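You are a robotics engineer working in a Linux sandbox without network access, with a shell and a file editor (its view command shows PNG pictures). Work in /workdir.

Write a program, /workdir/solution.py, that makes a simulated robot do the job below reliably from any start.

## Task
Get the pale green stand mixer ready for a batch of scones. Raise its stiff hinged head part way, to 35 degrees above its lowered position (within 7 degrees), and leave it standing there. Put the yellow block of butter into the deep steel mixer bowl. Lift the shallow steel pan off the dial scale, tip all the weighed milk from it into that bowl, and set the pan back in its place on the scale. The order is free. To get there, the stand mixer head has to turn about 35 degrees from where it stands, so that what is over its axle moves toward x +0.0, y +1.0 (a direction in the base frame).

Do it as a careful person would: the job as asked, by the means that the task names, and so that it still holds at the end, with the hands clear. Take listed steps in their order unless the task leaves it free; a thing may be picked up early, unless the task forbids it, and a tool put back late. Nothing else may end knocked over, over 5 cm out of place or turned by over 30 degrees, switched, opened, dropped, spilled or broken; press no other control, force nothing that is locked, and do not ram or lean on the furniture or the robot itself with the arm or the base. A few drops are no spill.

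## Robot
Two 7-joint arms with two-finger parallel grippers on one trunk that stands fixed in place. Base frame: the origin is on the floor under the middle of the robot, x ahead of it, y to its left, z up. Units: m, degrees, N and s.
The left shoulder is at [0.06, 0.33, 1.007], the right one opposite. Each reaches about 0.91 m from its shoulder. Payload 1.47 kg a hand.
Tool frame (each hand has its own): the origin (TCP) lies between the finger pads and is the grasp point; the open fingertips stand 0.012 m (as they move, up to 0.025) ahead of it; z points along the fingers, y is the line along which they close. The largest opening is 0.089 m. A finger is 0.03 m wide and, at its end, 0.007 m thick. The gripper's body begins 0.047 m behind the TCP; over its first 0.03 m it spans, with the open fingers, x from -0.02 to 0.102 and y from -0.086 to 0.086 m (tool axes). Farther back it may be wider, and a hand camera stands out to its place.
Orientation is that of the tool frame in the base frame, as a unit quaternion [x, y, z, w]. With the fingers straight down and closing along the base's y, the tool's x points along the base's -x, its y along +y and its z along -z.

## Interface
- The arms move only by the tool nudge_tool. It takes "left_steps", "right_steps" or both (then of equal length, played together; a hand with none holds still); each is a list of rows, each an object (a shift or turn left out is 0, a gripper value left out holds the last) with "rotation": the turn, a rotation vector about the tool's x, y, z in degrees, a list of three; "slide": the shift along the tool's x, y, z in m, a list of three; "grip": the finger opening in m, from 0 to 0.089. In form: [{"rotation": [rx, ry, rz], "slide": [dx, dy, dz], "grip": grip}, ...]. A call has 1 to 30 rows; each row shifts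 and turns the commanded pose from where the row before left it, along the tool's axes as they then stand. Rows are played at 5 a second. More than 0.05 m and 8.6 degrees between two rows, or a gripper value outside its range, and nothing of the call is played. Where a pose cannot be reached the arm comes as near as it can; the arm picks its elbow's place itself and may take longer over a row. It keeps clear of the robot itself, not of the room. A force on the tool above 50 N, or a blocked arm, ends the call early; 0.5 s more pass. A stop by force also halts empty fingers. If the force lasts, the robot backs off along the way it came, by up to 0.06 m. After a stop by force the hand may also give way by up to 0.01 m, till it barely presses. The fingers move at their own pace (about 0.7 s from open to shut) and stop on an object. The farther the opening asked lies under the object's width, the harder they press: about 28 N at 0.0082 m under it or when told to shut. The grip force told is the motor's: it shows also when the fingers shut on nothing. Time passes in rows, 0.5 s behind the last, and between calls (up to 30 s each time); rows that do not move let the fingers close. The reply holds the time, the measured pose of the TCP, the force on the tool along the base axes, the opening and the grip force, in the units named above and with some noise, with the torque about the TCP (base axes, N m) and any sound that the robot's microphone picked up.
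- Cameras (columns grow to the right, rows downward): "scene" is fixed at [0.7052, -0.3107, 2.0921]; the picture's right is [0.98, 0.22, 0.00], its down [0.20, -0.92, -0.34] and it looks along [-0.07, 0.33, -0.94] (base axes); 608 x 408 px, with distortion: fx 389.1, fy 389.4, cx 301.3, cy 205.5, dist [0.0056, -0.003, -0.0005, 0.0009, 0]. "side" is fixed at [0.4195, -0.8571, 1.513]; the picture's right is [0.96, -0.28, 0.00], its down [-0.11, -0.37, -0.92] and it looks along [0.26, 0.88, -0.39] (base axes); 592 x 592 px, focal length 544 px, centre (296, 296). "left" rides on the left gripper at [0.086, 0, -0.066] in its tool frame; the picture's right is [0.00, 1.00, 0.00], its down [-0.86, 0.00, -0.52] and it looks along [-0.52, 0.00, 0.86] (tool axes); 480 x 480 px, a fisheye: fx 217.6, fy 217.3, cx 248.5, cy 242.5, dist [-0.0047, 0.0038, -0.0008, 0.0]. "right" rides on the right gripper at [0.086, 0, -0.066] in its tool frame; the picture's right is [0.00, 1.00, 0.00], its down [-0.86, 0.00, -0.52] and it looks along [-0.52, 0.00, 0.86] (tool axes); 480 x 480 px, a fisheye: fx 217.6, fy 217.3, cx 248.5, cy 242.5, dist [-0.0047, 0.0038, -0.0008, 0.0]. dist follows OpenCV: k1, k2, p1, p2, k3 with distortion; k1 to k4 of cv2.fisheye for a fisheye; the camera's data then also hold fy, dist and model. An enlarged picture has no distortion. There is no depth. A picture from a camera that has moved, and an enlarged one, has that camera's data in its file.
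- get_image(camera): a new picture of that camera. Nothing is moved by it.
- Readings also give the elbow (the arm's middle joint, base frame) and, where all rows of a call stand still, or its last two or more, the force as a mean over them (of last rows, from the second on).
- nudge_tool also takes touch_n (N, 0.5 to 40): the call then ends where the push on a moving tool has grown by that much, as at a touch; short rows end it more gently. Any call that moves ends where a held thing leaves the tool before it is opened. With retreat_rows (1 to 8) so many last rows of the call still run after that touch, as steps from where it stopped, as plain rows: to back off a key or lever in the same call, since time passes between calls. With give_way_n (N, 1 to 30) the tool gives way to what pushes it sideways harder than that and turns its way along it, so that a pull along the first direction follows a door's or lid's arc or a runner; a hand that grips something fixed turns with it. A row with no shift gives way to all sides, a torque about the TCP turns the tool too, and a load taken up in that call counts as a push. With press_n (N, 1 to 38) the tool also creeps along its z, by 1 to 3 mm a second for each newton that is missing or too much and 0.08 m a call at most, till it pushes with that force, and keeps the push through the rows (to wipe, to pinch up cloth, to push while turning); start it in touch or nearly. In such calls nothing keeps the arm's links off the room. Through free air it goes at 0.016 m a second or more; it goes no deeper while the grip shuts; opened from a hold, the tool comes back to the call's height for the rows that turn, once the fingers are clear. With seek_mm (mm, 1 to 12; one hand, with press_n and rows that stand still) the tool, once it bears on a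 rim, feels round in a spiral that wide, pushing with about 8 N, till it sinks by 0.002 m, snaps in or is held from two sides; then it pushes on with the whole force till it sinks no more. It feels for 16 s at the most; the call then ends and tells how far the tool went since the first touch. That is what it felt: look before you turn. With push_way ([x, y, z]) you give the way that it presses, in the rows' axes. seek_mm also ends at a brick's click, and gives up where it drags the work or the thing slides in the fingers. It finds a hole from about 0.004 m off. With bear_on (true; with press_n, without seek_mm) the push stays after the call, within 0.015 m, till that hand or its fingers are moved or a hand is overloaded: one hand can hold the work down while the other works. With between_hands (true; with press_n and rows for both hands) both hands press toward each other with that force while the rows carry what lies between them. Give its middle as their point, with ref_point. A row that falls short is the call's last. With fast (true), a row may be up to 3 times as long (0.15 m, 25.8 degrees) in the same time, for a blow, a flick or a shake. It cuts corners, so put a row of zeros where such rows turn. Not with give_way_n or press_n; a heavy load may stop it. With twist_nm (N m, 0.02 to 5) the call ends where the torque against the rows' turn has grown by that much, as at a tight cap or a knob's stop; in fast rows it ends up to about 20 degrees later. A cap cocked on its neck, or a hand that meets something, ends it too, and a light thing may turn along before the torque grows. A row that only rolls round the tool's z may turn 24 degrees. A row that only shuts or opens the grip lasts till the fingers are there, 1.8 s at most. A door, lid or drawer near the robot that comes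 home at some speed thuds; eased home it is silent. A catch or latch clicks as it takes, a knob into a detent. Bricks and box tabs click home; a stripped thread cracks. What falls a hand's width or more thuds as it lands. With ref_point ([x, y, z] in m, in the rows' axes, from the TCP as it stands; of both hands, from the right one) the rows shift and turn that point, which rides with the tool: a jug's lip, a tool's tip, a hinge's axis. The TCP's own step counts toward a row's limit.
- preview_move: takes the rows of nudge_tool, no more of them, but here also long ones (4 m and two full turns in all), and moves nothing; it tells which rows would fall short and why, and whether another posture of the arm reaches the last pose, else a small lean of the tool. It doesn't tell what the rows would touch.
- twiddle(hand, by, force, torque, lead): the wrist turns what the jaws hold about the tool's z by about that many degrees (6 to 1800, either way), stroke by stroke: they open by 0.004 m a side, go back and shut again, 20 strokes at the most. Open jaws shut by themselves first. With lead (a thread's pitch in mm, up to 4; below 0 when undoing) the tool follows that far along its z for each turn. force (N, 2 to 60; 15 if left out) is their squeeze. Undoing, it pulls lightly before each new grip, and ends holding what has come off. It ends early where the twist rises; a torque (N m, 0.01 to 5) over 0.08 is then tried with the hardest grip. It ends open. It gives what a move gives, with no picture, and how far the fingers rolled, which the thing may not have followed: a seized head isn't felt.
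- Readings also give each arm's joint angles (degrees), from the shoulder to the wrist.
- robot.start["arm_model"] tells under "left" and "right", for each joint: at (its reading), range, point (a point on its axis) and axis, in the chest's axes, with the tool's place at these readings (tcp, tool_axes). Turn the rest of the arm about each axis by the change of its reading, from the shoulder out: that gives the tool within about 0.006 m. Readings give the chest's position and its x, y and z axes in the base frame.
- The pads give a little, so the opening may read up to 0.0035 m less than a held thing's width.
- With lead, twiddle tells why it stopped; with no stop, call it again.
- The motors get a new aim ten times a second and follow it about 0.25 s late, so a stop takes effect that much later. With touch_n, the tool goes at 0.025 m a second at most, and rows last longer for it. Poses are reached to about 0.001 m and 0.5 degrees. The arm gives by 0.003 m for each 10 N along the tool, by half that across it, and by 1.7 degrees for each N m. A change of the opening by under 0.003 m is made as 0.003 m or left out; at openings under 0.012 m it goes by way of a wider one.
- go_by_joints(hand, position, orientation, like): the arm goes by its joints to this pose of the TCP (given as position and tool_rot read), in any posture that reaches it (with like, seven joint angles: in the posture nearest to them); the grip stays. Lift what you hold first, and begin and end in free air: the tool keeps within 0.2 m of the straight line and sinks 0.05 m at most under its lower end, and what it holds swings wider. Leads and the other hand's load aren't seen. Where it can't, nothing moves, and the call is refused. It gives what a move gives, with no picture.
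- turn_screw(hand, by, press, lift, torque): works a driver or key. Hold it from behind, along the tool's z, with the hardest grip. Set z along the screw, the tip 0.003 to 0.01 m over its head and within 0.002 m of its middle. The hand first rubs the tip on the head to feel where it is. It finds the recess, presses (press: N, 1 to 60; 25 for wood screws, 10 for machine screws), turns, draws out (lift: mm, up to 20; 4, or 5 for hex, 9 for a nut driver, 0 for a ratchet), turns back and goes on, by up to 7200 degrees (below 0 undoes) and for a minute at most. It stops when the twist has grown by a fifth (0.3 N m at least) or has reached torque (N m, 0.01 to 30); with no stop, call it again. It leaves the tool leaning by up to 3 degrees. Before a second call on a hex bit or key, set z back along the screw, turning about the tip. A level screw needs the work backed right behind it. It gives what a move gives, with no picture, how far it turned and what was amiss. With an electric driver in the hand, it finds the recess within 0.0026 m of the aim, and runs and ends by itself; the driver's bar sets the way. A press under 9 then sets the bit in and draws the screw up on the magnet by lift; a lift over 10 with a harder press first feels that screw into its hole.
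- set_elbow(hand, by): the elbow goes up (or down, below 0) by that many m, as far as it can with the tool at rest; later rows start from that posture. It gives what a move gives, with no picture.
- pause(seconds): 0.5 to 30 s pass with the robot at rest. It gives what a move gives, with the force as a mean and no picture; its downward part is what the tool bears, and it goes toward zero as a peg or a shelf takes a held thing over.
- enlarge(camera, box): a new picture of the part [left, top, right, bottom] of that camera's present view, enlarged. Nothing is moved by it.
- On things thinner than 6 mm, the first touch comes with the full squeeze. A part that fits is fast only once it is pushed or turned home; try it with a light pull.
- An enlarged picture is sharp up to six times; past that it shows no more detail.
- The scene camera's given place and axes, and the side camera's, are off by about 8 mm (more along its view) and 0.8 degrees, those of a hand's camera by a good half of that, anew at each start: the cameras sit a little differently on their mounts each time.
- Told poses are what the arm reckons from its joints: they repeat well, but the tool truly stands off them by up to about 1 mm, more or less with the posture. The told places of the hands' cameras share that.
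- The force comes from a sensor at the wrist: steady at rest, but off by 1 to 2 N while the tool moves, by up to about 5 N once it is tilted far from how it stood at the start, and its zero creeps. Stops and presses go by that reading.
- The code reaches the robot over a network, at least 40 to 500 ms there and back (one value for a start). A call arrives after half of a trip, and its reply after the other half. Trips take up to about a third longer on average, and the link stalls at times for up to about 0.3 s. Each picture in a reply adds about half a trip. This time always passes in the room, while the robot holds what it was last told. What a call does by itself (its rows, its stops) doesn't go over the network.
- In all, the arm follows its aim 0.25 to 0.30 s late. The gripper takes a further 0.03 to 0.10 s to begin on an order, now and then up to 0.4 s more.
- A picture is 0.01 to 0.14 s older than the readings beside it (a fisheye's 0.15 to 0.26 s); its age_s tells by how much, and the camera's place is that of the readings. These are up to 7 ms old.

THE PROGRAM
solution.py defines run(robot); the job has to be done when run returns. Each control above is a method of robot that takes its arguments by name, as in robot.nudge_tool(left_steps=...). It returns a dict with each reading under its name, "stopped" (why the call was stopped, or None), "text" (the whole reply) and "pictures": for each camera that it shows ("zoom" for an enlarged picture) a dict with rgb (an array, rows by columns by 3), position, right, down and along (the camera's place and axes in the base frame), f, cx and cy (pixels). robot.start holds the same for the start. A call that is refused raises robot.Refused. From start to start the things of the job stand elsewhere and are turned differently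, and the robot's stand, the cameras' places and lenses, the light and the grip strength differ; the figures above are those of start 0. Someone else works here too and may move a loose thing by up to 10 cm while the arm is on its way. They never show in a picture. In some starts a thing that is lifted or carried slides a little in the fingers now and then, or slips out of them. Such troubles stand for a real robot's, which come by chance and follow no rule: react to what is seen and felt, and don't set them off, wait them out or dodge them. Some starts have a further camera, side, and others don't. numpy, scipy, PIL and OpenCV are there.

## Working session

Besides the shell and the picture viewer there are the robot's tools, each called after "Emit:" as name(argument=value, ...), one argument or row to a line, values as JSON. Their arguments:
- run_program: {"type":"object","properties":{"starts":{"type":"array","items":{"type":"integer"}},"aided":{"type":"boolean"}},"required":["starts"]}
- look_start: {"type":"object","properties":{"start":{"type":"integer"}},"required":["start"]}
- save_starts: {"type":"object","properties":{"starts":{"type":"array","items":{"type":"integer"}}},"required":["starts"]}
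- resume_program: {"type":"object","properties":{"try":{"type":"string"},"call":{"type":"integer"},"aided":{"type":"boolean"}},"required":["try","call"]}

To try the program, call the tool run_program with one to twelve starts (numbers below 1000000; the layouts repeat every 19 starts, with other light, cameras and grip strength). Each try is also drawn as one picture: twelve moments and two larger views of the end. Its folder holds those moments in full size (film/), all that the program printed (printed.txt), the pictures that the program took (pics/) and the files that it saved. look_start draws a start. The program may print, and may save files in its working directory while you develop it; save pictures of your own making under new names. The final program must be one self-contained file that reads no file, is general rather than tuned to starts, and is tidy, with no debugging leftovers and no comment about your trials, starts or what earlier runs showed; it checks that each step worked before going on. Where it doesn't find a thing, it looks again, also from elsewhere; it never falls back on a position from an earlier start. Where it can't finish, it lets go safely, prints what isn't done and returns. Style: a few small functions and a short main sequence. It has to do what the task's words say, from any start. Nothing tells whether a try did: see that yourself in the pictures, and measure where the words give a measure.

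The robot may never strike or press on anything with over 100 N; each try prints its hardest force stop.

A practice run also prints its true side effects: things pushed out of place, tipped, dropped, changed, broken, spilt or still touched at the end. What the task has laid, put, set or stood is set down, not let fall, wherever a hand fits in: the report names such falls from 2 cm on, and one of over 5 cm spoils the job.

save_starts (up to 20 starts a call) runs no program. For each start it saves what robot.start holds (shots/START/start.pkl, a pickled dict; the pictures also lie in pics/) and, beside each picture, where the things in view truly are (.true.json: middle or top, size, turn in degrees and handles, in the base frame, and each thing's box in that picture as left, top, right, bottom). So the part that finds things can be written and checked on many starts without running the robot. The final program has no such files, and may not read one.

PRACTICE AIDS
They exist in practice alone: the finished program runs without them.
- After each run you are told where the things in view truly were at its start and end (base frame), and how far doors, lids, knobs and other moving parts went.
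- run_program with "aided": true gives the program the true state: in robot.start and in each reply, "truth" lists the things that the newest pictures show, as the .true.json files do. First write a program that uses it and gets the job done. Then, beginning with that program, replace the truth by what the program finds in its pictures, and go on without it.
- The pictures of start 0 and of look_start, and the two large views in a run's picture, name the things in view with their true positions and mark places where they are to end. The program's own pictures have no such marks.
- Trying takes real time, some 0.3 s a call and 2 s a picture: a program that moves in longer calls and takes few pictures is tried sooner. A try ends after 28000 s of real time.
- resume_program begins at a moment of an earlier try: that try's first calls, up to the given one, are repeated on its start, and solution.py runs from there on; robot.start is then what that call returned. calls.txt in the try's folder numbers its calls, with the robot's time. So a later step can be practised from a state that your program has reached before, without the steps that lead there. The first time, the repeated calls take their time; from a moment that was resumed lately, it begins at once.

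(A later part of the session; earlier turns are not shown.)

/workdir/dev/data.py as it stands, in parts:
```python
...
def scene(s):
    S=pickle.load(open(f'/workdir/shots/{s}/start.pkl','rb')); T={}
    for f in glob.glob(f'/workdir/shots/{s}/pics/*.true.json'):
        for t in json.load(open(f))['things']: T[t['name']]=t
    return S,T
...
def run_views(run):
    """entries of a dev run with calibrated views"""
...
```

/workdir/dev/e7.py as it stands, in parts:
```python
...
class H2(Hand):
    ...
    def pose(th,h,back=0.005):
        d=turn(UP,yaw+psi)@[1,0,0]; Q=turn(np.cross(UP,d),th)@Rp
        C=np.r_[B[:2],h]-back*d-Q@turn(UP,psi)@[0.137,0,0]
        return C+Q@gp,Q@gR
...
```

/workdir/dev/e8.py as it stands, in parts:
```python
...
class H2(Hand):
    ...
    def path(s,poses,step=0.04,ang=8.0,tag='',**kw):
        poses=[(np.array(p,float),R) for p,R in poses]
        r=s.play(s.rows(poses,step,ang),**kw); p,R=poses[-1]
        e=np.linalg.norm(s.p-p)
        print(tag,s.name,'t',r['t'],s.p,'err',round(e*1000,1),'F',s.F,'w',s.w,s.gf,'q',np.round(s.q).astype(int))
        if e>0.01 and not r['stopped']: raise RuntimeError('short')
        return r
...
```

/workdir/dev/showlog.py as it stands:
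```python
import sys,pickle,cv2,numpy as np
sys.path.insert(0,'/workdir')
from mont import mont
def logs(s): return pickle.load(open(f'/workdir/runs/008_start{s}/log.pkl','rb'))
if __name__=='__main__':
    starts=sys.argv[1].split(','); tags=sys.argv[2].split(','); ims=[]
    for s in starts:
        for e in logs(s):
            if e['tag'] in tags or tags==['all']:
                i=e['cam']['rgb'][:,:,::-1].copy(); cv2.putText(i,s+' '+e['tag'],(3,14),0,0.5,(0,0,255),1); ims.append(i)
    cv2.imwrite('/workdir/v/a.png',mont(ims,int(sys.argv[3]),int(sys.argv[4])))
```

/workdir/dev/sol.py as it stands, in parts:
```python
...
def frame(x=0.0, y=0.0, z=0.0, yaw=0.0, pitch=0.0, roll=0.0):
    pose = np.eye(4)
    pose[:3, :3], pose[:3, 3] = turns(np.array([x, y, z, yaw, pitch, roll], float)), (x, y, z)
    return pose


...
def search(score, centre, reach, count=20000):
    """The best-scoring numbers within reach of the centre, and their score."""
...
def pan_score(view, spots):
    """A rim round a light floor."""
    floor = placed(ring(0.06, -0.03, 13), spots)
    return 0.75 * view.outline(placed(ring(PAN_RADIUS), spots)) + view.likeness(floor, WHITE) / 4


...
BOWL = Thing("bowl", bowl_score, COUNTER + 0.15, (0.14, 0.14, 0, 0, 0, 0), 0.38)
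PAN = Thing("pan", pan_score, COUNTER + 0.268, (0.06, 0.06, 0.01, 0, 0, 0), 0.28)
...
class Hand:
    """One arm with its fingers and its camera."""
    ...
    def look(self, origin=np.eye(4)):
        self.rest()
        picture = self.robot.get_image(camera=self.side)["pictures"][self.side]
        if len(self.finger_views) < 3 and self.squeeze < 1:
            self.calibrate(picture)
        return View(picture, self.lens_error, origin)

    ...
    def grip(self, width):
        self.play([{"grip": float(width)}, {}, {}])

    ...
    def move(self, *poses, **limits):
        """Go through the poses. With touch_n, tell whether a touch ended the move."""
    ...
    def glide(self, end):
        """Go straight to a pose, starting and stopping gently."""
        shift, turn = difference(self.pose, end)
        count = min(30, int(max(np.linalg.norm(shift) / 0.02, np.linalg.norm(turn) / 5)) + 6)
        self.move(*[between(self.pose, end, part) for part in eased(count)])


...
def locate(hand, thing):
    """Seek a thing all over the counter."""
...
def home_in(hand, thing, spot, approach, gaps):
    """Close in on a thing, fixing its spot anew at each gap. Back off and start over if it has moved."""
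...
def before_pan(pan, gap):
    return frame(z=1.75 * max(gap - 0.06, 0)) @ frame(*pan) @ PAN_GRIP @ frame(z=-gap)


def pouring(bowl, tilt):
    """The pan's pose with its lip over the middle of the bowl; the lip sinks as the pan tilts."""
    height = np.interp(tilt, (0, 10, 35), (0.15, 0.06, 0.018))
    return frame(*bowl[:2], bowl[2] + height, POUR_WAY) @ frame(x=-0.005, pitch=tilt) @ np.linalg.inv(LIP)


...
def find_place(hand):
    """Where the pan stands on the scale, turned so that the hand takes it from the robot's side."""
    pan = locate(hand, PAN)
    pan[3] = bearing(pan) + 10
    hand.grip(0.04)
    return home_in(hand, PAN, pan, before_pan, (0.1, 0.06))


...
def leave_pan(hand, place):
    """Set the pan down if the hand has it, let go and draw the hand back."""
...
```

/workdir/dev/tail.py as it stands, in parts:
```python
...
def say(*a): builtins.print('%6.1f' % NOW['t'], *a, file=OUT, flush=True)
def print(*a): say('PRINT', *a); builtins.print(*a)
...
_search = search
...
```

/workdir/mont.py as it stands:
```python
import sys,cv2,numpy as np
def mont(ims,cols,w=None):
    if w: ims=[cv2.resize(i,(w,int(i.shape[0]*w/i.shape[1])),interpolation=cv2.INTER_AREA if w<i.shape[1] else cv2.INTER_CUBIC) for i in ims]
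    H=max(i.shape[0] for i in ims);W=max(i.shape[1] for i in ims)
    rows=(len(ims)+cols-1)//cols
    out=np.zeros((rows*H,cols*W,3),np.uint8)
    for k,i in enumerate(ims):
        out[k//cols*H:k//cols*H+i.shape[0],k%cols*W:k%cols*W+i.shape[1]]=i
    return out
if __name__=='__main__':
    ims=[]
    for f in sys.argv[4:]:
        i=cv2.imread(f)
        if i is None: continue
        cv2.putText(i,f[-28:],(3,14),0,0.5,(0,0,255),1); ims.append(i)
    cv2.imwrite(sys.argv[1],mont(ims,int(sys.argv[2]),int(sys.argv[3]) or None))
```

View /workdir/v/a.png

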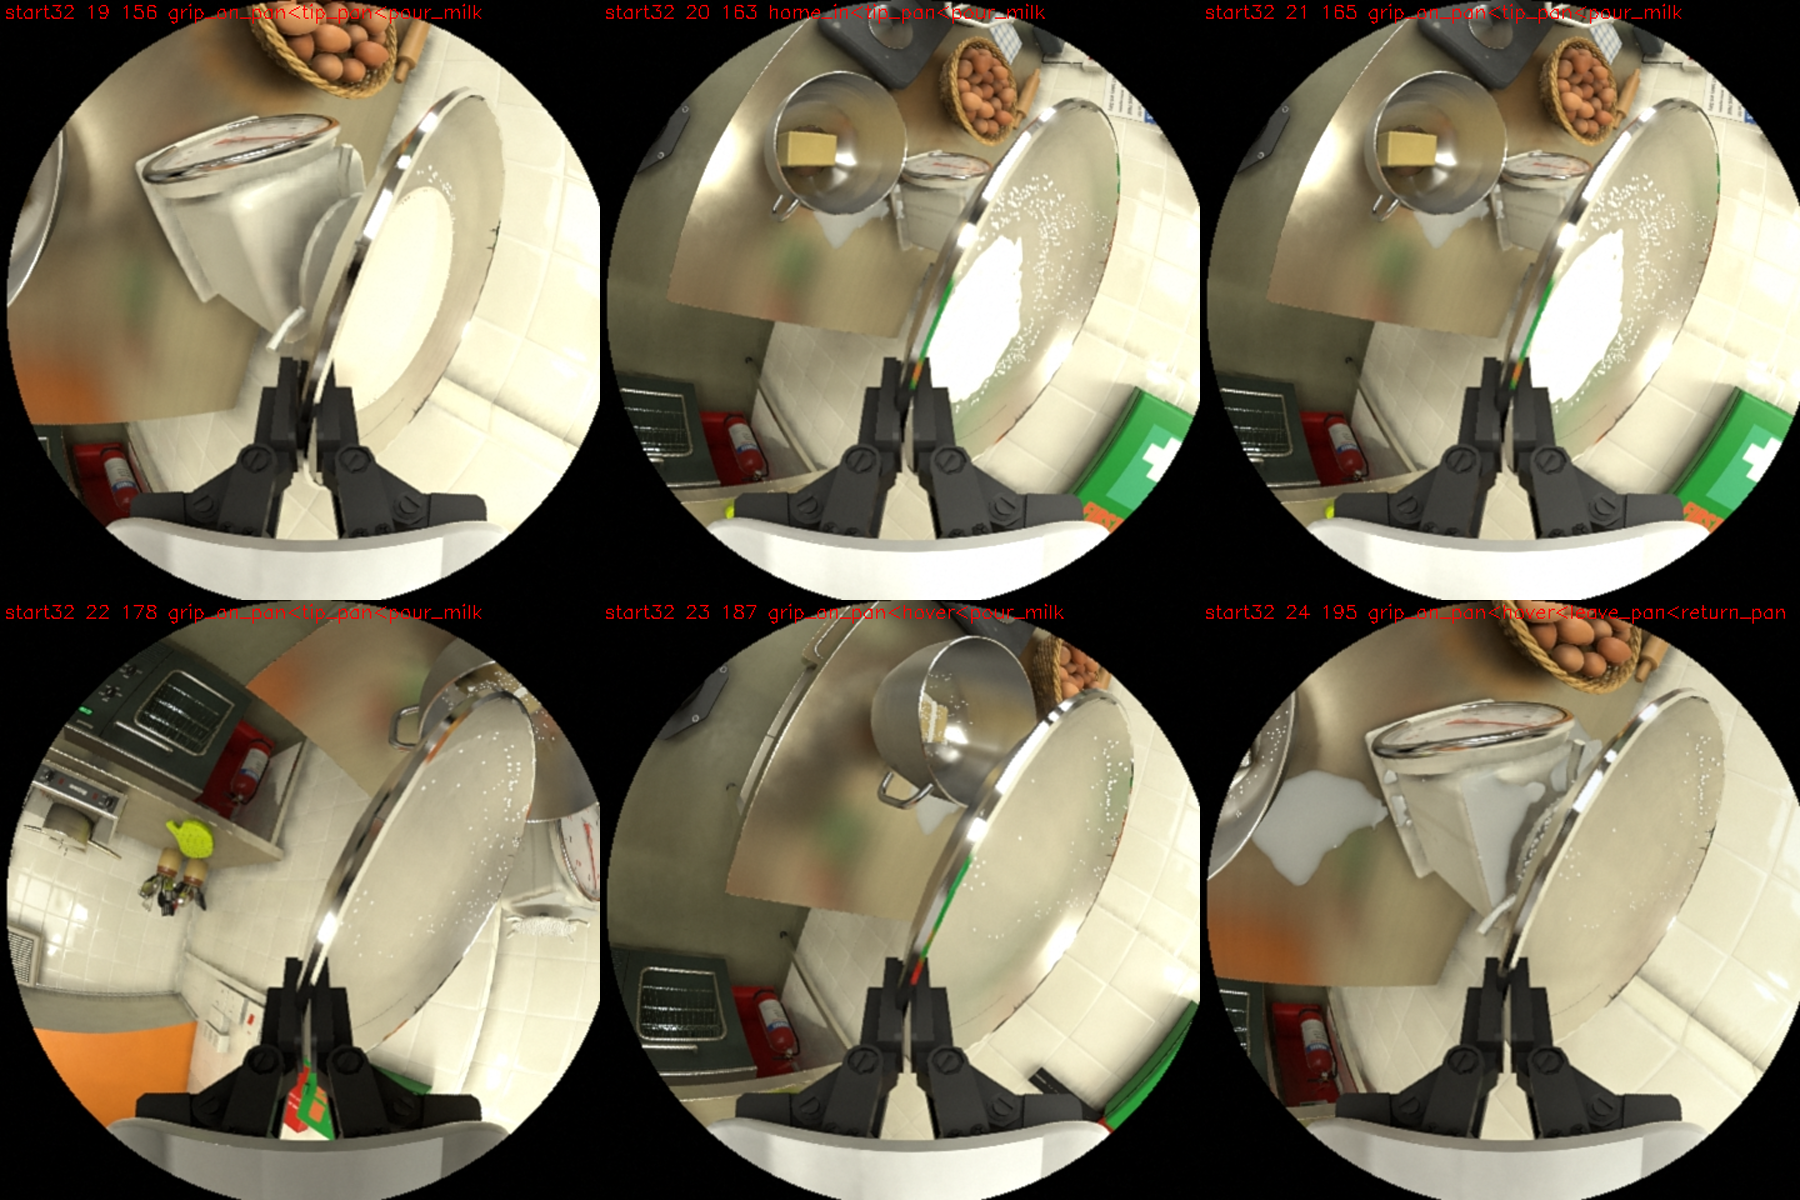

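View /workdir/runs/018_start32/film.png

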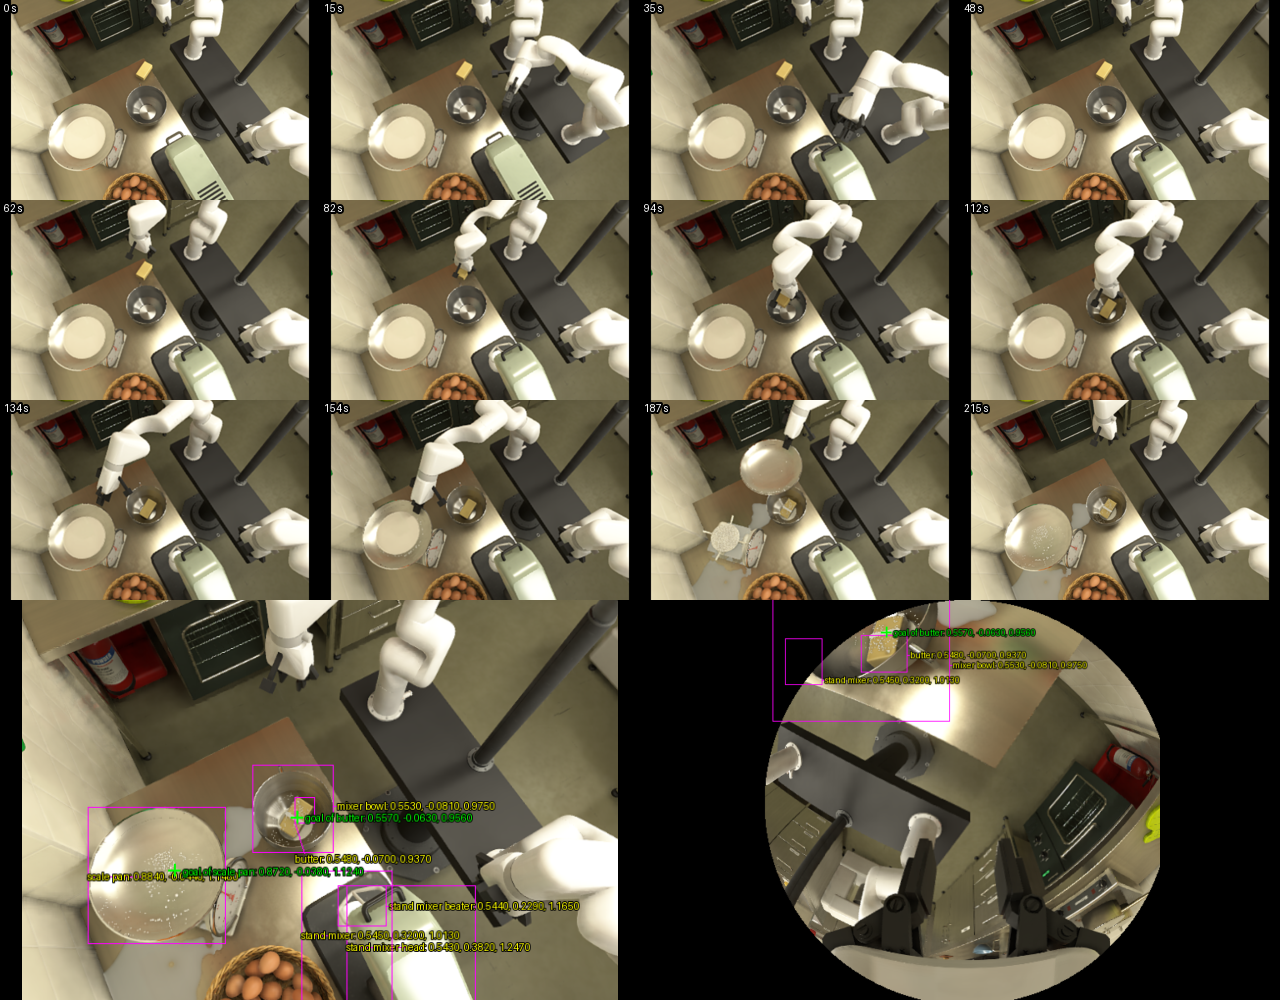

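```bash
cd /workdir; for d in runs/01[2368]_*; do echo -n "${d:5} "; grep -E "tip_pan|take_pan<pour_milk [0-9]+  at|hover<pour|FIT grip" $d/out.txt | grep -v SEE | python3 -c "
import sys,re
o=[]
for l in sys.stdin:
    m=re.search(r'FIT grip_on_pan \[(.*)\]',l)
    if m: v=[float(x) for x in m[1].split()]; o.append('(%.0f %.0f %.0f)'%tuple(v[3:]))
    m=re.search(r' w (\S+) ',l)
    if m: o.append('%.1f'%(float(m[1])*1e3)+('*' if '**' in l else ''))
    if '**' in l: o.append('**')
print(' '.join(o))"; done; python3 - <<'E'
import sys; sys.path.insert(0,'dev')
from data import *
from mont import mont
L=run_views('018_start32'); ims=[]
for i in (18,19,21,23,24):
    im=L[i]['cam']['rgb'][:,:,::-1][250:420,180:330]; ims.append(cv2.resize(im,None,fx=3,fy=3,interpolation=cv2.INTER_CUBIC))
cv2.imwrite('v/a.png',np.hstack(ims))
E
```

```text
012_start0 40.0 40.0 40.0 6.5 (-2 -4 1) 6.5 (-1 -3 2) 6.5 6.5 (-1 -5 1) 6.5 (-1 -4 1) 6.5 (-0 -5 1) 6.5 (-2 -5 1) (-0 -5 1)
012_start1 39.6 39.6 39.6 7.7 (1 -2 0) 5.6 (1 -6 3) 5.6 4.4 (2 -7 5) 4.4 (-1 -6 6) 4.4 (-1 -6 6) 4.4 (-1 -6 6) (-1 -6 6)
012_start14 40.3 40.3 40.3 6.3 (-4 1 3) 6.3 (-2 1 3) 6.3 5.3 (-0 -1 5) 5.6 (-2 -1 4) 5.6 (-1 -1 4) 5.6 (-1 -1 4) (-1 -1 4)
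013_start11 40.0 40.0 4.5 (6 -3 -3) 4.5 (5 -3 -3) 4.5 3.8 (5 -5 -1) 3.8 (5 -6 -2) 3.8 (5 -5 -1)
013_start15 39.9 39.9 6.6 (-0 -3 0) 6.6 6.6 7.3 7.3 (1 -3 1) 39.5 39.5 6.6 (-2 -2 0) 6.6 6.6 (-1 -2 0) 6.6 6.6 (-0 -3 0) 6.6 (-3 -3 0) 6.6 (-2 -2 0)
013_start17 39.7 39.7 5.3 (-4 -2 2) 5.3 (-2 -2 2) 5.3 4.7 (-1 -2 2) 4.7 (-4 -2 2) 4.7 (-4 -2 2)
013_start2 39.6 39.6 7.3 (-1 -2 0) 7.3 7.3 (-0 -2 1) 7.3 7.3 (-0 -3 0) 6.4 (-1 -3 2) 4.8 (-2 -5 4)
013_start3 40.0 40.0 5.2 (-4 -2 3) 5.2 5.2 (-3 -2 3) 5.2 4.7 (-3 -3 3) 4.7 (-4 -3 3) 4.7 (-3 -3 3)
013_start4 40.0 40.0 7.2 (-1 -1 -0) 7.2 (-1 -1 1) 7.7 7.2 (-2 -1 -0) 7.2 (-0 -1 1) 7.2 (-2 -2 -0)
013_start6 40.4 40.4 6.8 (-3 -2 1) 6.8 (-3 -3 1) 6.8 6.8 (-2 -3 1) 6.8 (-3 -3 1) 6.8 (-2 -2 1)
013_start8 39.7 39.7 6.3 (-3 -4 1) 6.3 (-2 -3 1) 6.3 6.3 (-0 -4 1) 6.3 (-2 -4 1) 6.3 (-3 -4 1)
016_start1 39.6 39.6 7.1 (-1 -3 0) 7.1 (-1 -2 0) 6.5 6.0 (-0 -5 1) 6.0 (-1 -5 0) 6.0 (-2 -6 1)
016_start11 40.0 40.0 4.5 (4 -3 -4) 4.5 (2 -5 -3) 4.5 3.5 (5 -6 -1) 3.5 (4 -6 -1) 3.5 (4 -6 -0)
016_start15 39.5 39.5 7.7 (0 -1 -0) 7.7 7.7 (1 -1 -0) 7.7 7.7 (1 -2 -0) 7.7 (1 -1 -0) 7.7 (0 -1 -0)
016_start18 40.5 40.5 7.1 (-3 0 1) 7.1 (-3 -0 2) 7.1 7.1 (-1 -0 1) 7.1 (-2 -0 2) 7.1 (-3 -0 2)
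016_start34 40.0 40.0 7.6 (1 -2 -1) 7.6 (2 -2 -0) 7.6 7.6 (0 -2 -1) 7.6 (2 -2 -1) 7.6 (1 -2 -0)
016_start4 40.3 40.3 6.4 (-2 -2 0) 6.4 (2 -2 -0) 6.7 6.4 (-1 -3 0) 6.4 (-1 -2 2) 6.4 (-2 -3 1)
018_start15 40.3 40.3 7.3 (-0 -3 0) 7.3 7.3 (1 -3 0) 7.3 7.3 (1 -3 -0) 7.3 (-1 -3 0) 7.3 (-1 -3 -0)
018_start28 40.0 40.0 6.7 (-3 -2 2) 6.7 (-1 -2 1) 6.7 6.7 (-1 -3 1) 6.7 (-1 -2 1) 6.7 (-1 -2 1)
018_start29 40.0 40.0 6.0 (-3 -2 2) 6.0 6.0 (-3 -2 3) 6.0 6.0 (-3 -3 2) 6.0 (-3 -2 3) 6.0 (-3 -2 2)
018_start31 40.0 40.0 6.4 (1 -4 -1) 5.6 (0 -6 -1) 5.6 5.6 (-0 -7 -0) 5.6 (-0 -7 -0) 4.8 (-2 -7 3)
018_start32 39.2 39.6 7.2 (-4 -1 0) 4.3 (-4 -5 2) 4.3 3.2 (-1 -6 5) 3.2 (-2 -6 6) 3.2 (4 -5 7)
018_start34 40.5 40.5 7.6 (1 -1 -1) 7.6 (2 -1 -0) 7.6 7.6 (0 -2 -1) 7.6 (1 -1 0) 7.6 (1 -1 -1)
018_start35 39.3 39.3 6.9 (-2 -1 1) 6.9 (-1 -1 1) 6.9 6.9 (-2 -2 1) 6.9 (-3 -1 1) 6.9 (-2 -1 1)
018_start4 40.3 40.3 7.2 (-1 -1 0) 7.2 (3 -1 -1) 7.2 7.2 (-1 -1 0) 6.1 (-1 -2 3) 4.8 (-2 -4 4)
```

View /workdir/v/a.png

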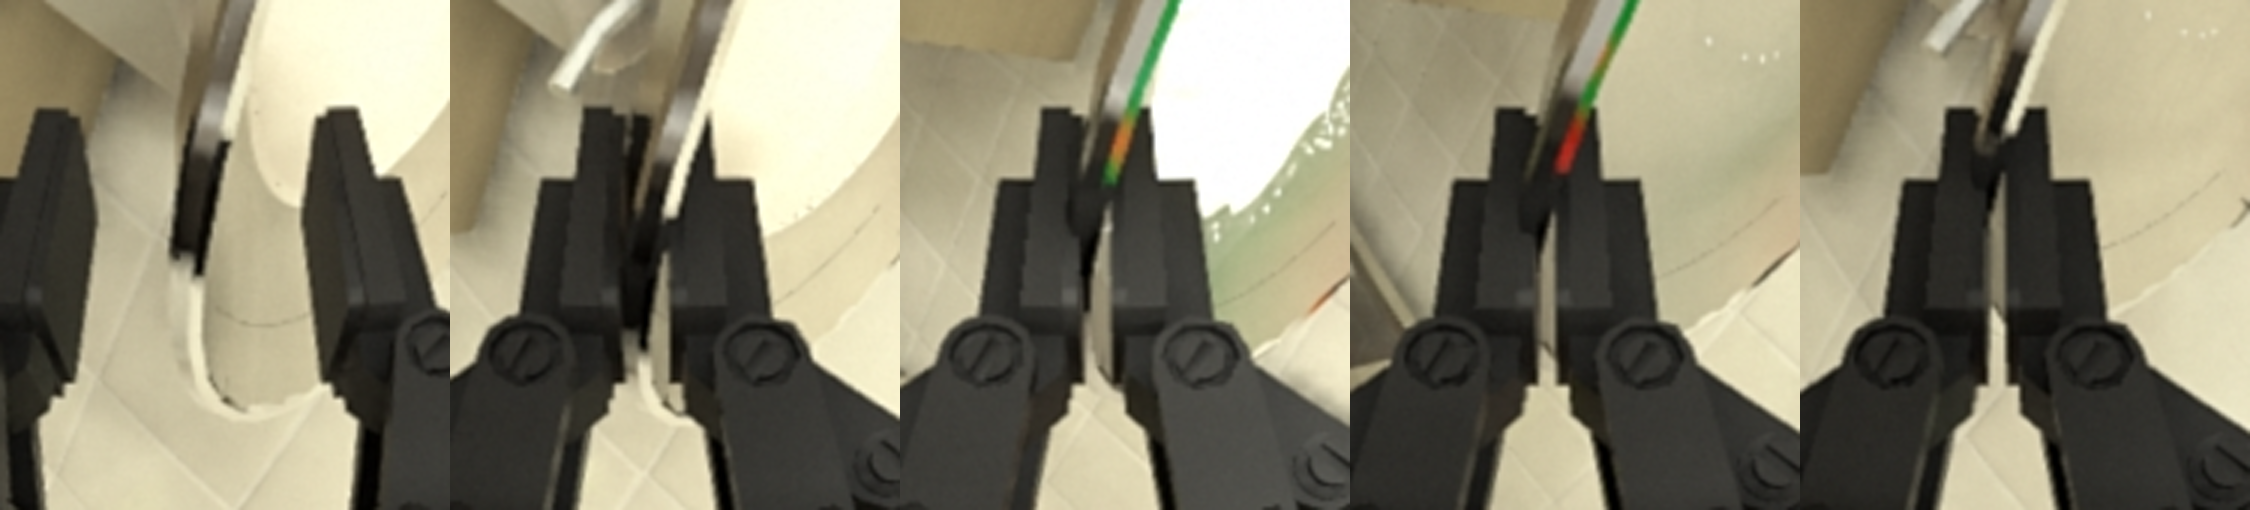

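```bash
cd /workdir; cat > dev/x4.py <<'E'

def run(robot):
    hand = Hand(robot, "right")
    place = find_place(hand)
    def trial(az, pitch, depth):
        hand.look(); t = NOW['truth']['scale pan']; c = np.array(t['centre']) + [0, 0, .021]
        g = frame(*c, az) @ frame(-0.1365, 0, 0, pitch=pitch) @ frame(yaw=90, roll=90) @ frame(z=depth)
        hand.move(g @ frame(z=-0.012)); hand.move(g)
        for w in (0.025, 0.018, 0.013, 0): hand.grip(w)
        w0 = hand.width
        hand.move(frame(z=0.015) @ hand.pose); hand.look(); u = NOW['truth']['scale pan']; w1 = hand.width
        say('EXP az %.0f rel %.0f pitch %d depth %.0f: w %.1f %.1f' % (az, (az - t['yaw'] - 180 + 180) % 360 - 180, pitch, depth * 1e3, w0 * 1e3, w1 * 1e3), 'yaw', t['yaw'], u['yaw'], 'tilt', u['tilt'], np.round((np.array(u['centre']) - t['centre']) * 1e3), t['centre'])
        hand.move(g); hand.grip(0.03)
    for az in range(8, 45, 4): trial(az, 48, 0.008)
E
cat dev/sol.py dev/x4.py dev/tail.py > solution.py
```

```text
(no output)
```

Emit:
run_program(
  starts=[35],
  aided=true,
)

```text
start 35: the program ran to its end; ended at 163 s after 138 calls; force stops 0; side effects: none; picture: runs/019_start35/film.png
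truly, at the start (base frame, m): stand mixer head middle [0.544, 0.33, 1.186], turned to -0.0 degrees (shut 0.0, open 50.0); butter middle [0.467, -0.291, 0.918], turned -34.0 degrees; mixer bowl middle [0.536, -0.091, 0.975], turned 176.0 degrees; scale pan middle [0.872, -0.038, 1.147], turned -180.0 degrees; stand mixer speed dial middle [0.617, 0.405, 1.189], turned to 0.0 degrees (shut 0.0, open 120.0); stand mixer beater middle [0.545, 0.25, 1.032], turned to 0.0 degrees (shut 0.0, open 180.0); stand mixer middle [0.545, 0.32, 1.013], turned 0.0 degrees
truly, at the end (base frame, m): stand mixer head middle [0.544, 0.33, 1.186], turned to -0.0 degrees (shut 0.0, open 50.0); butter middle [0.467, -0.291, 0.918], turned -34.0 degrees; mixer bowl middle [0.536, -0.091, 0.975], turned 176.0 degrees; scale pan middle [0.858, -0.02, 1.149], turned -170.0 degrees; dial scale cradle middle [0.872, -0.038, 1.12], slid to 0.0004 (shut -0.002, open 0.016); dial scale middle [0.851, -0.017, 0.998], turned -135.0 degrees; dial scale needle middle [0.791, 0.042, 1.007], turned to 8.9 degrees (shut -60.0, open 380.0); stand mixer speed dial middle [0.617, 0.405, 1.189], turned to 0.0 degrees (shut 0.0, open 120.0); stand mixer beater middle [0.545, 0.25, 1.032], turned to 0.0 degrees (shut 0.0, open 180.0); stand mixer middle [0.545, 0.32, 1.013], turned 0.0 degrees; egg middle [0.78, 0.224, 0.995], turned 139.0 degrees; egg middle [0.816, 0.22, 0.965], turned -173.0 degrees; egg middle [0.876, 0.229, 0.965], turned -143.0 degrees; egg middle [0.841, 0.253, 0.988], turned -17.0 degrees; egg middle [0.763, 0.252, 0.966], turned -166.0 degrees; egg middle [0.81, 0.28, 0.966], turned -129.0 degrees
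truly, parts that move: stand mixer head turns from 0 (shut) to 50 (open) degrees: -0 at the start, -0 to -0 on the way, -0 at the end; stand mixer speed dial turns from 0 (shut) to 120 (open) degrees: 0 at the start, 0 to 0 on the way, 0 at the end; stand mixer beater turns from 0 (shut) to 180 (open) degrees: 0 at the start, 0 to 0 on the way, 0 at the end; dial scale cradle slides from -2 (shut) to 16 (open) mm: 0.4 at the start, -0.7 to 1 on the way, 0.4 at the end; first aid box door turns from 0 (shut) to 110 (open) degrees: 0 at the start, 0 to 0 on the way, 0 at the end; dial scale needle turns from -60 (shut) to 380 (open) degrees: 9 at the start, -16.1 to 23.6 on the way, 8.9 at the end
```

Emit:
save_starts(
  starts=[19,20,21,22,23,24,25,26,27,28,29,30,31,32,33,34,35,36,37,38],
)

```text
shots/19: start.pkl, pics/000_scene.true.json, pics/000_right.true.json, pics/000_left.true.json, pics/000_side.true.json
shots/20: start.pkl, pics/000_scene.true.json, pics/000_right.true.json, pics/000_left.true.json, pics/000_side.true.json
shots/21: start.pkl, pics/000_scene.true.json, pics/000_right.true.json, pics/000_left.true.json, pics/000_side.true.json
shots/22: start.pkl, pics/000_scene.true.json, pics/000_right.true.json, pics/000_left.true.json, pics/000_side.true.json
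shots/23: start.pkl, pics/000_scene.true.json, pics/000_right.true.json, pics/000_left.true.json, pics/000_side.true.json
shots/24: start.pkl, pics/000_scene.true.json, pics/000_right.true.json, pics/000_left.true.json, pics/000_side.true.json
shots/25: start.pkl, pics/000_scene.true.json, pics/000_right.true.json, pics/000_left.true.json, pics/000_side.true.json
shots/26: start.pkl, pics/000_scene.true.json, pics/000_right.true.json, pics/000_left.true.json, pics/000_side.true.json
shots/27: start.pkl, pics/000_scene.true.json, pics/000_right.true.json, pics/000_left.true.json, pics/000_side.true.json
shots/28: start.pkl, pics/000_scene.true.json, pics/000_right.true.json, pics/000_left.true.json, pics/000_side.true.json
shots/29: start.pkl, pics/000_scene.true.json, pics/000_right.true.json, pics/000_left.true.json, pics/000_side.true.json
shots/30: start.pkl, pics/000_scene.true.json, pics/000_right.true.json, pics/000_left.true.json, pics/000_side.true.json
shots/31: start.pkl, pics/000_scene.true.json, pics/000_right.true.json, pics/000_left.true.json, pics/000_side.true.json
shots/32: start.pkl, pics/000_scene.true.json, pics/000_right.true.json, pics/000_left.true.json, pics/000_side.true.json
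shots/33: start.pkl, pics/000_scene.true.json, pics/000_right.true.json, pics/000_left.true.json, pics/000_side.true.json
shots/34: start.pkl, pics/000_scene.true.json, pics/000_right.true.json, pics/000_left.true.json, pics/000_side.true.json
shots/35: start.pkl, pics/000_scene.true.json, pics/000_right.true.json, pics/000_left.true.json, pics/000_side.true.json
shots/36: start.pkl, pics/000_scene.true.json, pics/000_right.true.json, pics/000_left.true.json, pics/000_side.true.json
shots/37: start.pkl, pics/000_scene.true.json, pics/000_right.true.json, pics/000_left.true.json, pics/000_side.true.json
shots/38: start.pkl, pics/000_scene.true.json, pics/000_right.true.json, pics/000_left.true.json, pics/000_side.true.json
```

```bash
cd /workdir; grep -E "EXP|TROUBLE" runs/019_start35/out.txt; python3 - <<'E'
import sys; sys.path.insert(0,'dev')
from data import *
from mont import mont
ims=[]
for s in range(19,39):
    S,T=scene(s); im=S['pictures']['scene']['rgb'][:,:,::-1].copy(); cv2.putText(im,str(s),(5,30),0,1,(0,0,255),2); ims.append(im)
cv2.imwrite('v/a.png',mont(ims,5,380))
E
```

```text
  30.0 EXP az 8 rel 8 pitch 48 depth 8: w 5.7 5.7 yaw -180.0 177.0 tilt 3 [-1. -6.  7.] [0.872, -0.038, 1.147]
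  45.1 EXP az 12 rel 14 pitch 48 depth 8: w 4.8 4.8 yaw 178.0 179.0 tilt 0 [-1.  1. 13.] [0.872, -0.043, 1.147]
  59.6 EXP az 16 rel 17 pitch 48 depth 8: w 5.1 5.1 yaw 179.0 -179.0 tilt 2 [-2.  5. 13.] [0.871, -0.042, 1.147]
  75.5 EXP az 20 rel 20 pitch 48 depth 8: w 6.0 5.7 yaw -180.0 -176.0 tilt 4 [-4.  6.  7.] [0.869, -0.038, 1.147]
  90.9 EXP az 24 rel 21 pitch 48 depth 8: w 6.9 6.3 yaw -177.0 -173.0 tilt 4 [-6.  7.  6.] [0.867, -0.032, 1.147]
 104.8 EXP az 28 rel 22 pitch 48 depth 8: w 6.9 6.3 yaw -174.0 -170.0 tilt 2 [-4.  7. 10.] [0.863, -0.027, 1.148]
 118.2 EXP az 32 rel 23 pitch 48 depth 8: w 7.5 7.5 yaw -171.0 -168.0 tilt 2 [-5.  5. 11.] [0.861, -0.022, 1.148]
 132.1 EXP az 36 rel 25 pitch 48 depth 8: w 7.5 7.5 yaw -169.0 -168.0 tilt 2 [-3.  2. 13.] [0.858, -0.019, 1.149]
 145.9 EXP az 40 rel 28 pitch 48 depth 8: w 7.5 7.5 yaw -168.0 -168.0 tilt 3 [-1.  1. 11.] [0.856, -0.017, 1.149]
 159.7 EXP az 44 rel 32 pitch 48 depth 8: w 6.3 6.3 yaw -168.0 -170.0 tilt 4 [ 1. -4.  9.] [0.855, -0.017, 1.149]
```

View /workdir/v/a.png

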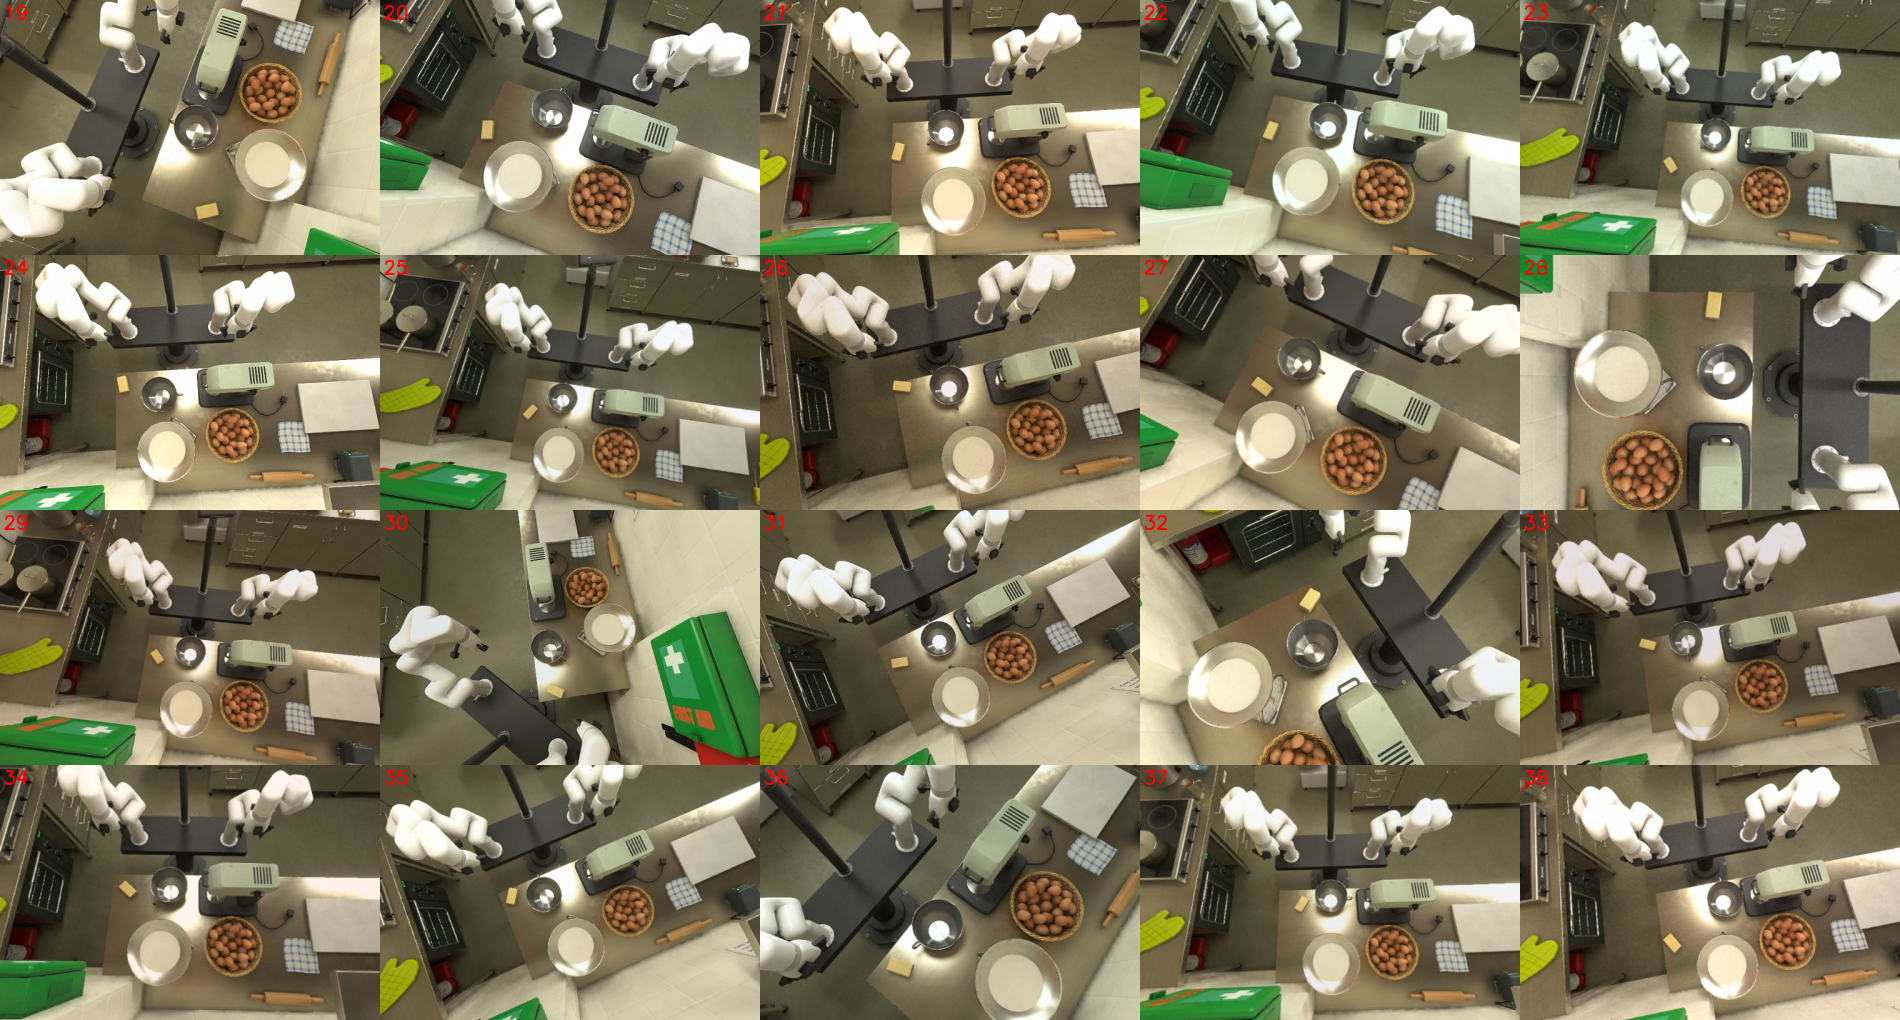

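```bash
cd /workdir; cat > dev/x4.py <<'E'

def run(robot):
    hand = Hand(robot, "right")
    place = find_place(hand)
    def trial(rel, pitch, depth):
        hand.look(); t = NOW['truth']['scale pan']; c = np.array(t['centre']) + [0, 0, .021]
        az = (rel + t['yaw'] + 180 + 180) % 360 - 180
        g = frame(*c, az) @ frame(-0.1345, 0, 0, pitch=pitch) @ frame(yaw=90, roll=90) @ frame(z=depth)
        hand.move(g @ frame(z=-0.012)); hand.move(g)
        for w in (0.025, 0.018, 0.013, 0): hand.grip(w)
        w0 = hand.width; p0 = hand.pose
        hand.move(frame(z=0.02) @ hand.pose); v = hand.look(hand.pose @ np.linalg.inv(g) @ frame(*c, az)); u = NOW['truth']['scale pan']; w1 = hand.width
        x, sc = _search(lambda s: pan_score(v, s), 0, (.008, .008, .025, 0, 12, 8), 30000)
        say('EXP az %.0f pitch %d depth %.0f: w %.1f %.1f' % (az, pitch, depth * 1e3, w0 * 1e3, w1 * 1e3), 'yaw', t['yaw'], u['yaw'], 'tilt', u['tilt'], np.round((np.array(u['centre']) - t['centre'] - (hand.pose - g)[:3, 3]) * 1e3), t['centre'], (x * [1e3, 1e3, 1e3, 1, 1, 1]).round(1))
        hand.move(g); hand.grip(0.03)
    for pitch in (52, 48, 44):
        for depth in (0.016, 0.012, 0.008, 0.003, -0.002, -0.007): trial(12.9, pitch, depth)
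E
cat dev/sol.py dev/x4.py dev/tail.py > solution.py
```

```text
(no output)
```

Emit:
run_program(
  starts=[35],
  aided=true,
)

```text
start 35: the program ran to its end; ended at 302 s after 242 calls; force stops 0; side effects: none; picture: runs/021_start35/film.png
truly, at the start (base frame, m): stand mixer head middle [0.544, 0.33, 1.186], turned to -0.0 degrees (shut 0.0, open 50.0); butter middle [0.467, -0.291, 0.918], turned -34.0 degrees; mixer bowl middle [0.536, -0.091, 0.975], turned 176.0 degrees; scale pan middle [0.872, -0.038, 1.147], turned -180.0 degrees; stand mixer speed dial middle [0.617, 0.405, 1.189], turned to 0.0 degrees (shut 0.0, open 120.0); stand mixer beater middle [0.545, 0.25, 1.032], turned to 0.0 degrees (shut 0.0, open 180.0); stand mixer middle [0.545, 0.32, 1.013], turned 0.0 degrees
truly, at the end (base frame, m): stand mixer head middle [0.544, 0.33, 1.186], turned to -0.0 degrees (shut 0.0, open 50.0); butter middle [0.467, -0.291, 0.918], turned -34.0 degrees; mixer bowl middle [0.536, -0.091, 0.975], turned 176.0 degrees; scale pan middle [0.892, -0.023, 1.149], turned -177.0 degrees; dial scale cradle middle [0.871, -0.038, 1.12], slid to 0.0004 (shut -0.002, open 0.016); dial scale needle middle [0.79, 0.042, 1.007], turned to 8.9 degrees (shut -60.0, open 380.0); dial scale middle [0.85, -0.016, 0.998], turned -135.0 degrees; stand mixer speed dial middle [0.617, 0.405, 1.189], turned to 0.0 degrees (shut 0.0, open 120.0); stand mixer beater middle [0.545, 0.25, 1.032], turned to 0.0 degrees (shut 0.0, open 180.0); egg middle [0.78, 0.224, 0.995], turned 139.0 degrees; stand mixer middle [0.545, 0.32, 1.013], turned 0.0 degrees; egg middle [0.816, 0.22, 0.965], turned -173.0 degrees; egg middle [0.841, 0.253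, 0.988], turned -17.0 degrees; egg middle [0.876, 0.229, 0.965], turned -143.0 degrees; egg middle [0.763, 0.252, 0.966], turned -166.0 degrees; egg middle [0.81, 0.28, 0.966], turned -129.0 degrees
truly, parts that move: stand mixer head turns from 0 (shut) to 50 (open) degrees: -0 at the start, -0 to -0 on the way, -0 at the end; stand mixer speed dial turns from 0 (shut) to 120 (open) degrees: 0 at the start, 0 to 0 on the way, 0 at the end; stand mixer beater turns from 0 (shut) to 180 (open) degrees: 0 at the start, 0 to 0 on the way, 0 at the end; dial scale cradle slides from -2 (shut) to 16 (open) mm: 0.4 at the start, -0.7 to 1.1 on the way, 0.4 at the end; first aid box door turns from 0 (shut) to 110 (open) degrees: 0 at the start, 0 to 0 on the way, 0 at the end; dial scale needle turns from -60 (shut) to 380 (open) degrees: 9 at the start, -16 to 25.4 on the way, 8.9 at the end
```

```bash
cd /workdir; grep -E "EXP|TROUBLE" runs/020_start35/out.txt
```

```text
grep: runs/020_start35/out.txt: No such file or directory
```

```bash
cd /workdir; grep -E "EXP|TROUBLE" runs/021_start35/out.txt
```

```text
  29.8 EXP az 13 pitch 52 depth 16: w 8.7 6.9 yaw -180.0 180.0 tilt 6 [ -3.  -2. -15.] [0.872, -0.038, 1.147] [  8.    5.1 -18.4   0.    6.5  -0.4]
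  43.9 EXP az 13 pitch 52 depth 12: w 6.9 6.0 yaw -180.0 -180.0 tilt 6 [ -2.  -1. -14.] [0.87, -0.037, 1.147] [  8.    4.4 -17.2   0.    5.3   0.1]
  59.7 EXP az 13 pitch 52 depth 8: w 5.7 5.1 yaw -180.0 -180.0 tilt 5 [ -1.  -0. -12.] [0.87, -0.037, 1.147] [  4.1  -0.3 -10.7   0.    3.3   0.4]
  75.5 EXP az 13 pitch 52 depth 3: w 3.9 3.9 yaw -180.0 -180.0 tilt 2 [-1. -0. -4.] [0.871, -0.037, 1.147] [ 6.7  3.  -4.1  0.  -0.4 -0. ]
  90.3 EXP az 13 pitch 52 depth -2: w 2.7 3.3 yaw -180.0 -180.0 tilt 1 [-0.  0.  1.] [0.87, -0.037, 1.147] [ 7.5  2.4 -3.   0.  -2.6  0. ]
 104.9 EXP az 14 pitch 52 depth -7: w 2.7 3.6 yaw -179.0 -179.0 tilt 2 [-1.  0. -3.] [0.871, -0.036, 1.147] [ 3.8  4.8 -1.2  0.  -0.6 -0.3]
 119.3 EXP az 14 pitch 48 depth 16: w 7.2 6.3 yaw -179.0 -179.0 tilt 5 [ -1.   0. -12.] [0.87, -0.036, 1.147] [  8.    5.1 -10.7   0.    4.2  -0.4]
 134.2 EXP az 14 pitch 48 depth 12: w 6.0 6.0 yaw -179.0 -179.0 tilt 2 [-0.  1. -6.] [0.87, -0.036, 1.147] [ 8.   4.6 -2.2  0.   0.6 -0.3]
 150.3 EXP az 14 pitch 48 depth 8: w 5.1 5.1 yaw -179.0 -179.0 tilt 1 [ 0.  2. -2.] [0.871, -0.035, 1.147] [ 7.   4.2 -3.7  0.  -0.7  0. ]
 166.7 EXP az 14 pitch 48 depth 3: w 3.6 3.6 yaw -179.0 -179.0 tilt 3 [1. 0. 6.] [0.871, -0.034, 1.147] [ 7.8  2.   3.5  0.  -4.8  0.2]
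 182.9 EXP az 14 pitch 48 depth -2: w 3.3 3.3 yaw -179.0 -179.0 tilt 5 [ 1.  1. 12.] [0.874, -0.035, 1.147] [ 5.7  3.3 10.6  0.  -6.6 -0.3]
 199.3 EXP az 14 pitch 48 depth -7: w 3.3 3.6 yaw -179.0 -179.0 tilt 3 [0. 2. 6.] [0.877, -0.035, 1.147] [ 4.   5.   7.1  0.  -4.5 -0.2]
 214.9 EXP az 14 pitch 44 depth 16: w 6.3 6.3 yaw -179.0 -179.0 tilt 1 [ 1.  0. -1.] [0.878, -0.032, 1.147] [ 8.   5.6  1.4  0.  -0.1 -0.1]
 230.4 EXP az 14 pitch 44 depth 12: w 6.0 6.0 yaw -179.0 -178.0 tilt 2 [1. 2. 4.] [0.879, -0.031, 1.147] [ 7.3  3.7  1.9  0.  -2.5  0.1]
 247.1 EXP az 14 pitch 44 depth 8: w 5.1 5.1 yaw -179.0 -179.0 tilt 4 [2. 1. 9.] [0.88, -0.031, 1.147] [ 6.6  2.6  7.9  0.  -5.4  0.3]
 264.4 EXP az 14 pitch 44 depth 3: w 3.9 3.6 yaw -179.0 -178.0 tilt 7 [ 1.  3. 16.] [0.883, -0.029, 1.148] [-0.1  3.8 16.3  0.  -7.2  1.3]
 280.2 EXP az 14 pitch 44 depth -2: w 3.3 3.3 yaw -179.0 -178.0 tilt 9 [ 2.  1. 19.] [0.885, -0.028, 1.148] [ 5.8  4.  17.6  0.  -9.8  0.9]
 297.5 EXP az 15 pitch 44 depth -7: w 4.5 4.5 yaw -178.0 -177.0 tilt 3 [2. 3. 6.] [0.89, -0.027, 1.148] [ 5.   4.3  4.5  0.  -3.7  1. ]
```

```bash
cd /workdir; cat > dev/x5.py <<'E'
PAN_GRIP = frame(-0.1345, 0, 0, pitch=PITCH) @ frame(yaw=90, roll=90) @ frame(z=DEPTH)
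def run(robot):
    hand = Hand(robot, "right")
    pan = locate(hand, PAN); pan[3] = 13; hand.grip(0.04)
    place = home_in(hand, PAN, pan, before_pan, (0.1, 0.06))
    bowl = locate(hand, BOWL)
    def inhand():
        hand.look(); t = NOW['truth']['scale pan']
        return (np.array(t['centre']) - hand.pose[:3, 3]) @ hand.pose[:3, :3] * 1e3, t['tilt'], hand.width * 1e3, hand.load
    for k in range(6):
        t = NOW['truth']['scale pan']; here = np.r_[t['centre'][:2], 1.168, (t['yaw'] + 13 + 360) % 360 - 180, 0, 0]
        hand.glide(before_pan(here, 0.03)); hand.move(before_pan(here, 0))
        for width in (0.025, 0.018, 0.013, 0): hand.grip(width)
        say('EXP take w %.1f' % (hand.width * 1e3))
        hand.glide(frame(z=0.04) @ hand.pose); a = inhand(); say('EXP   lift', a[0].round(0), '%d %.1f %.1f' % a[1:])
        for j in range(4):
            hand.glide((frame(0.05, 0.03, 0.13) @ pouring(bowl, 0) if j % 2 == 0 else frame(z=.04) @ frame(*place)) @ PAN_GRIP)
            b = inhand()
            if np.linalg.norm(b[0] - a[0]) > 3: say('EXP   SLIDE', j, b[0].round(0), '%d %.1f %.1f' % b[1:]); break
        leave_pan(hand, place); hand.look()
        say('EXP needle', NOW['truth'].get('dial scale needle', {}).get('now'))
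E
(cat dev/sol.py; echo "PITCH, DEPTH = 44.5, 0.015"; cat dev/x5.py dev/tail.py) > solution.py
```

```text
(no output)
```

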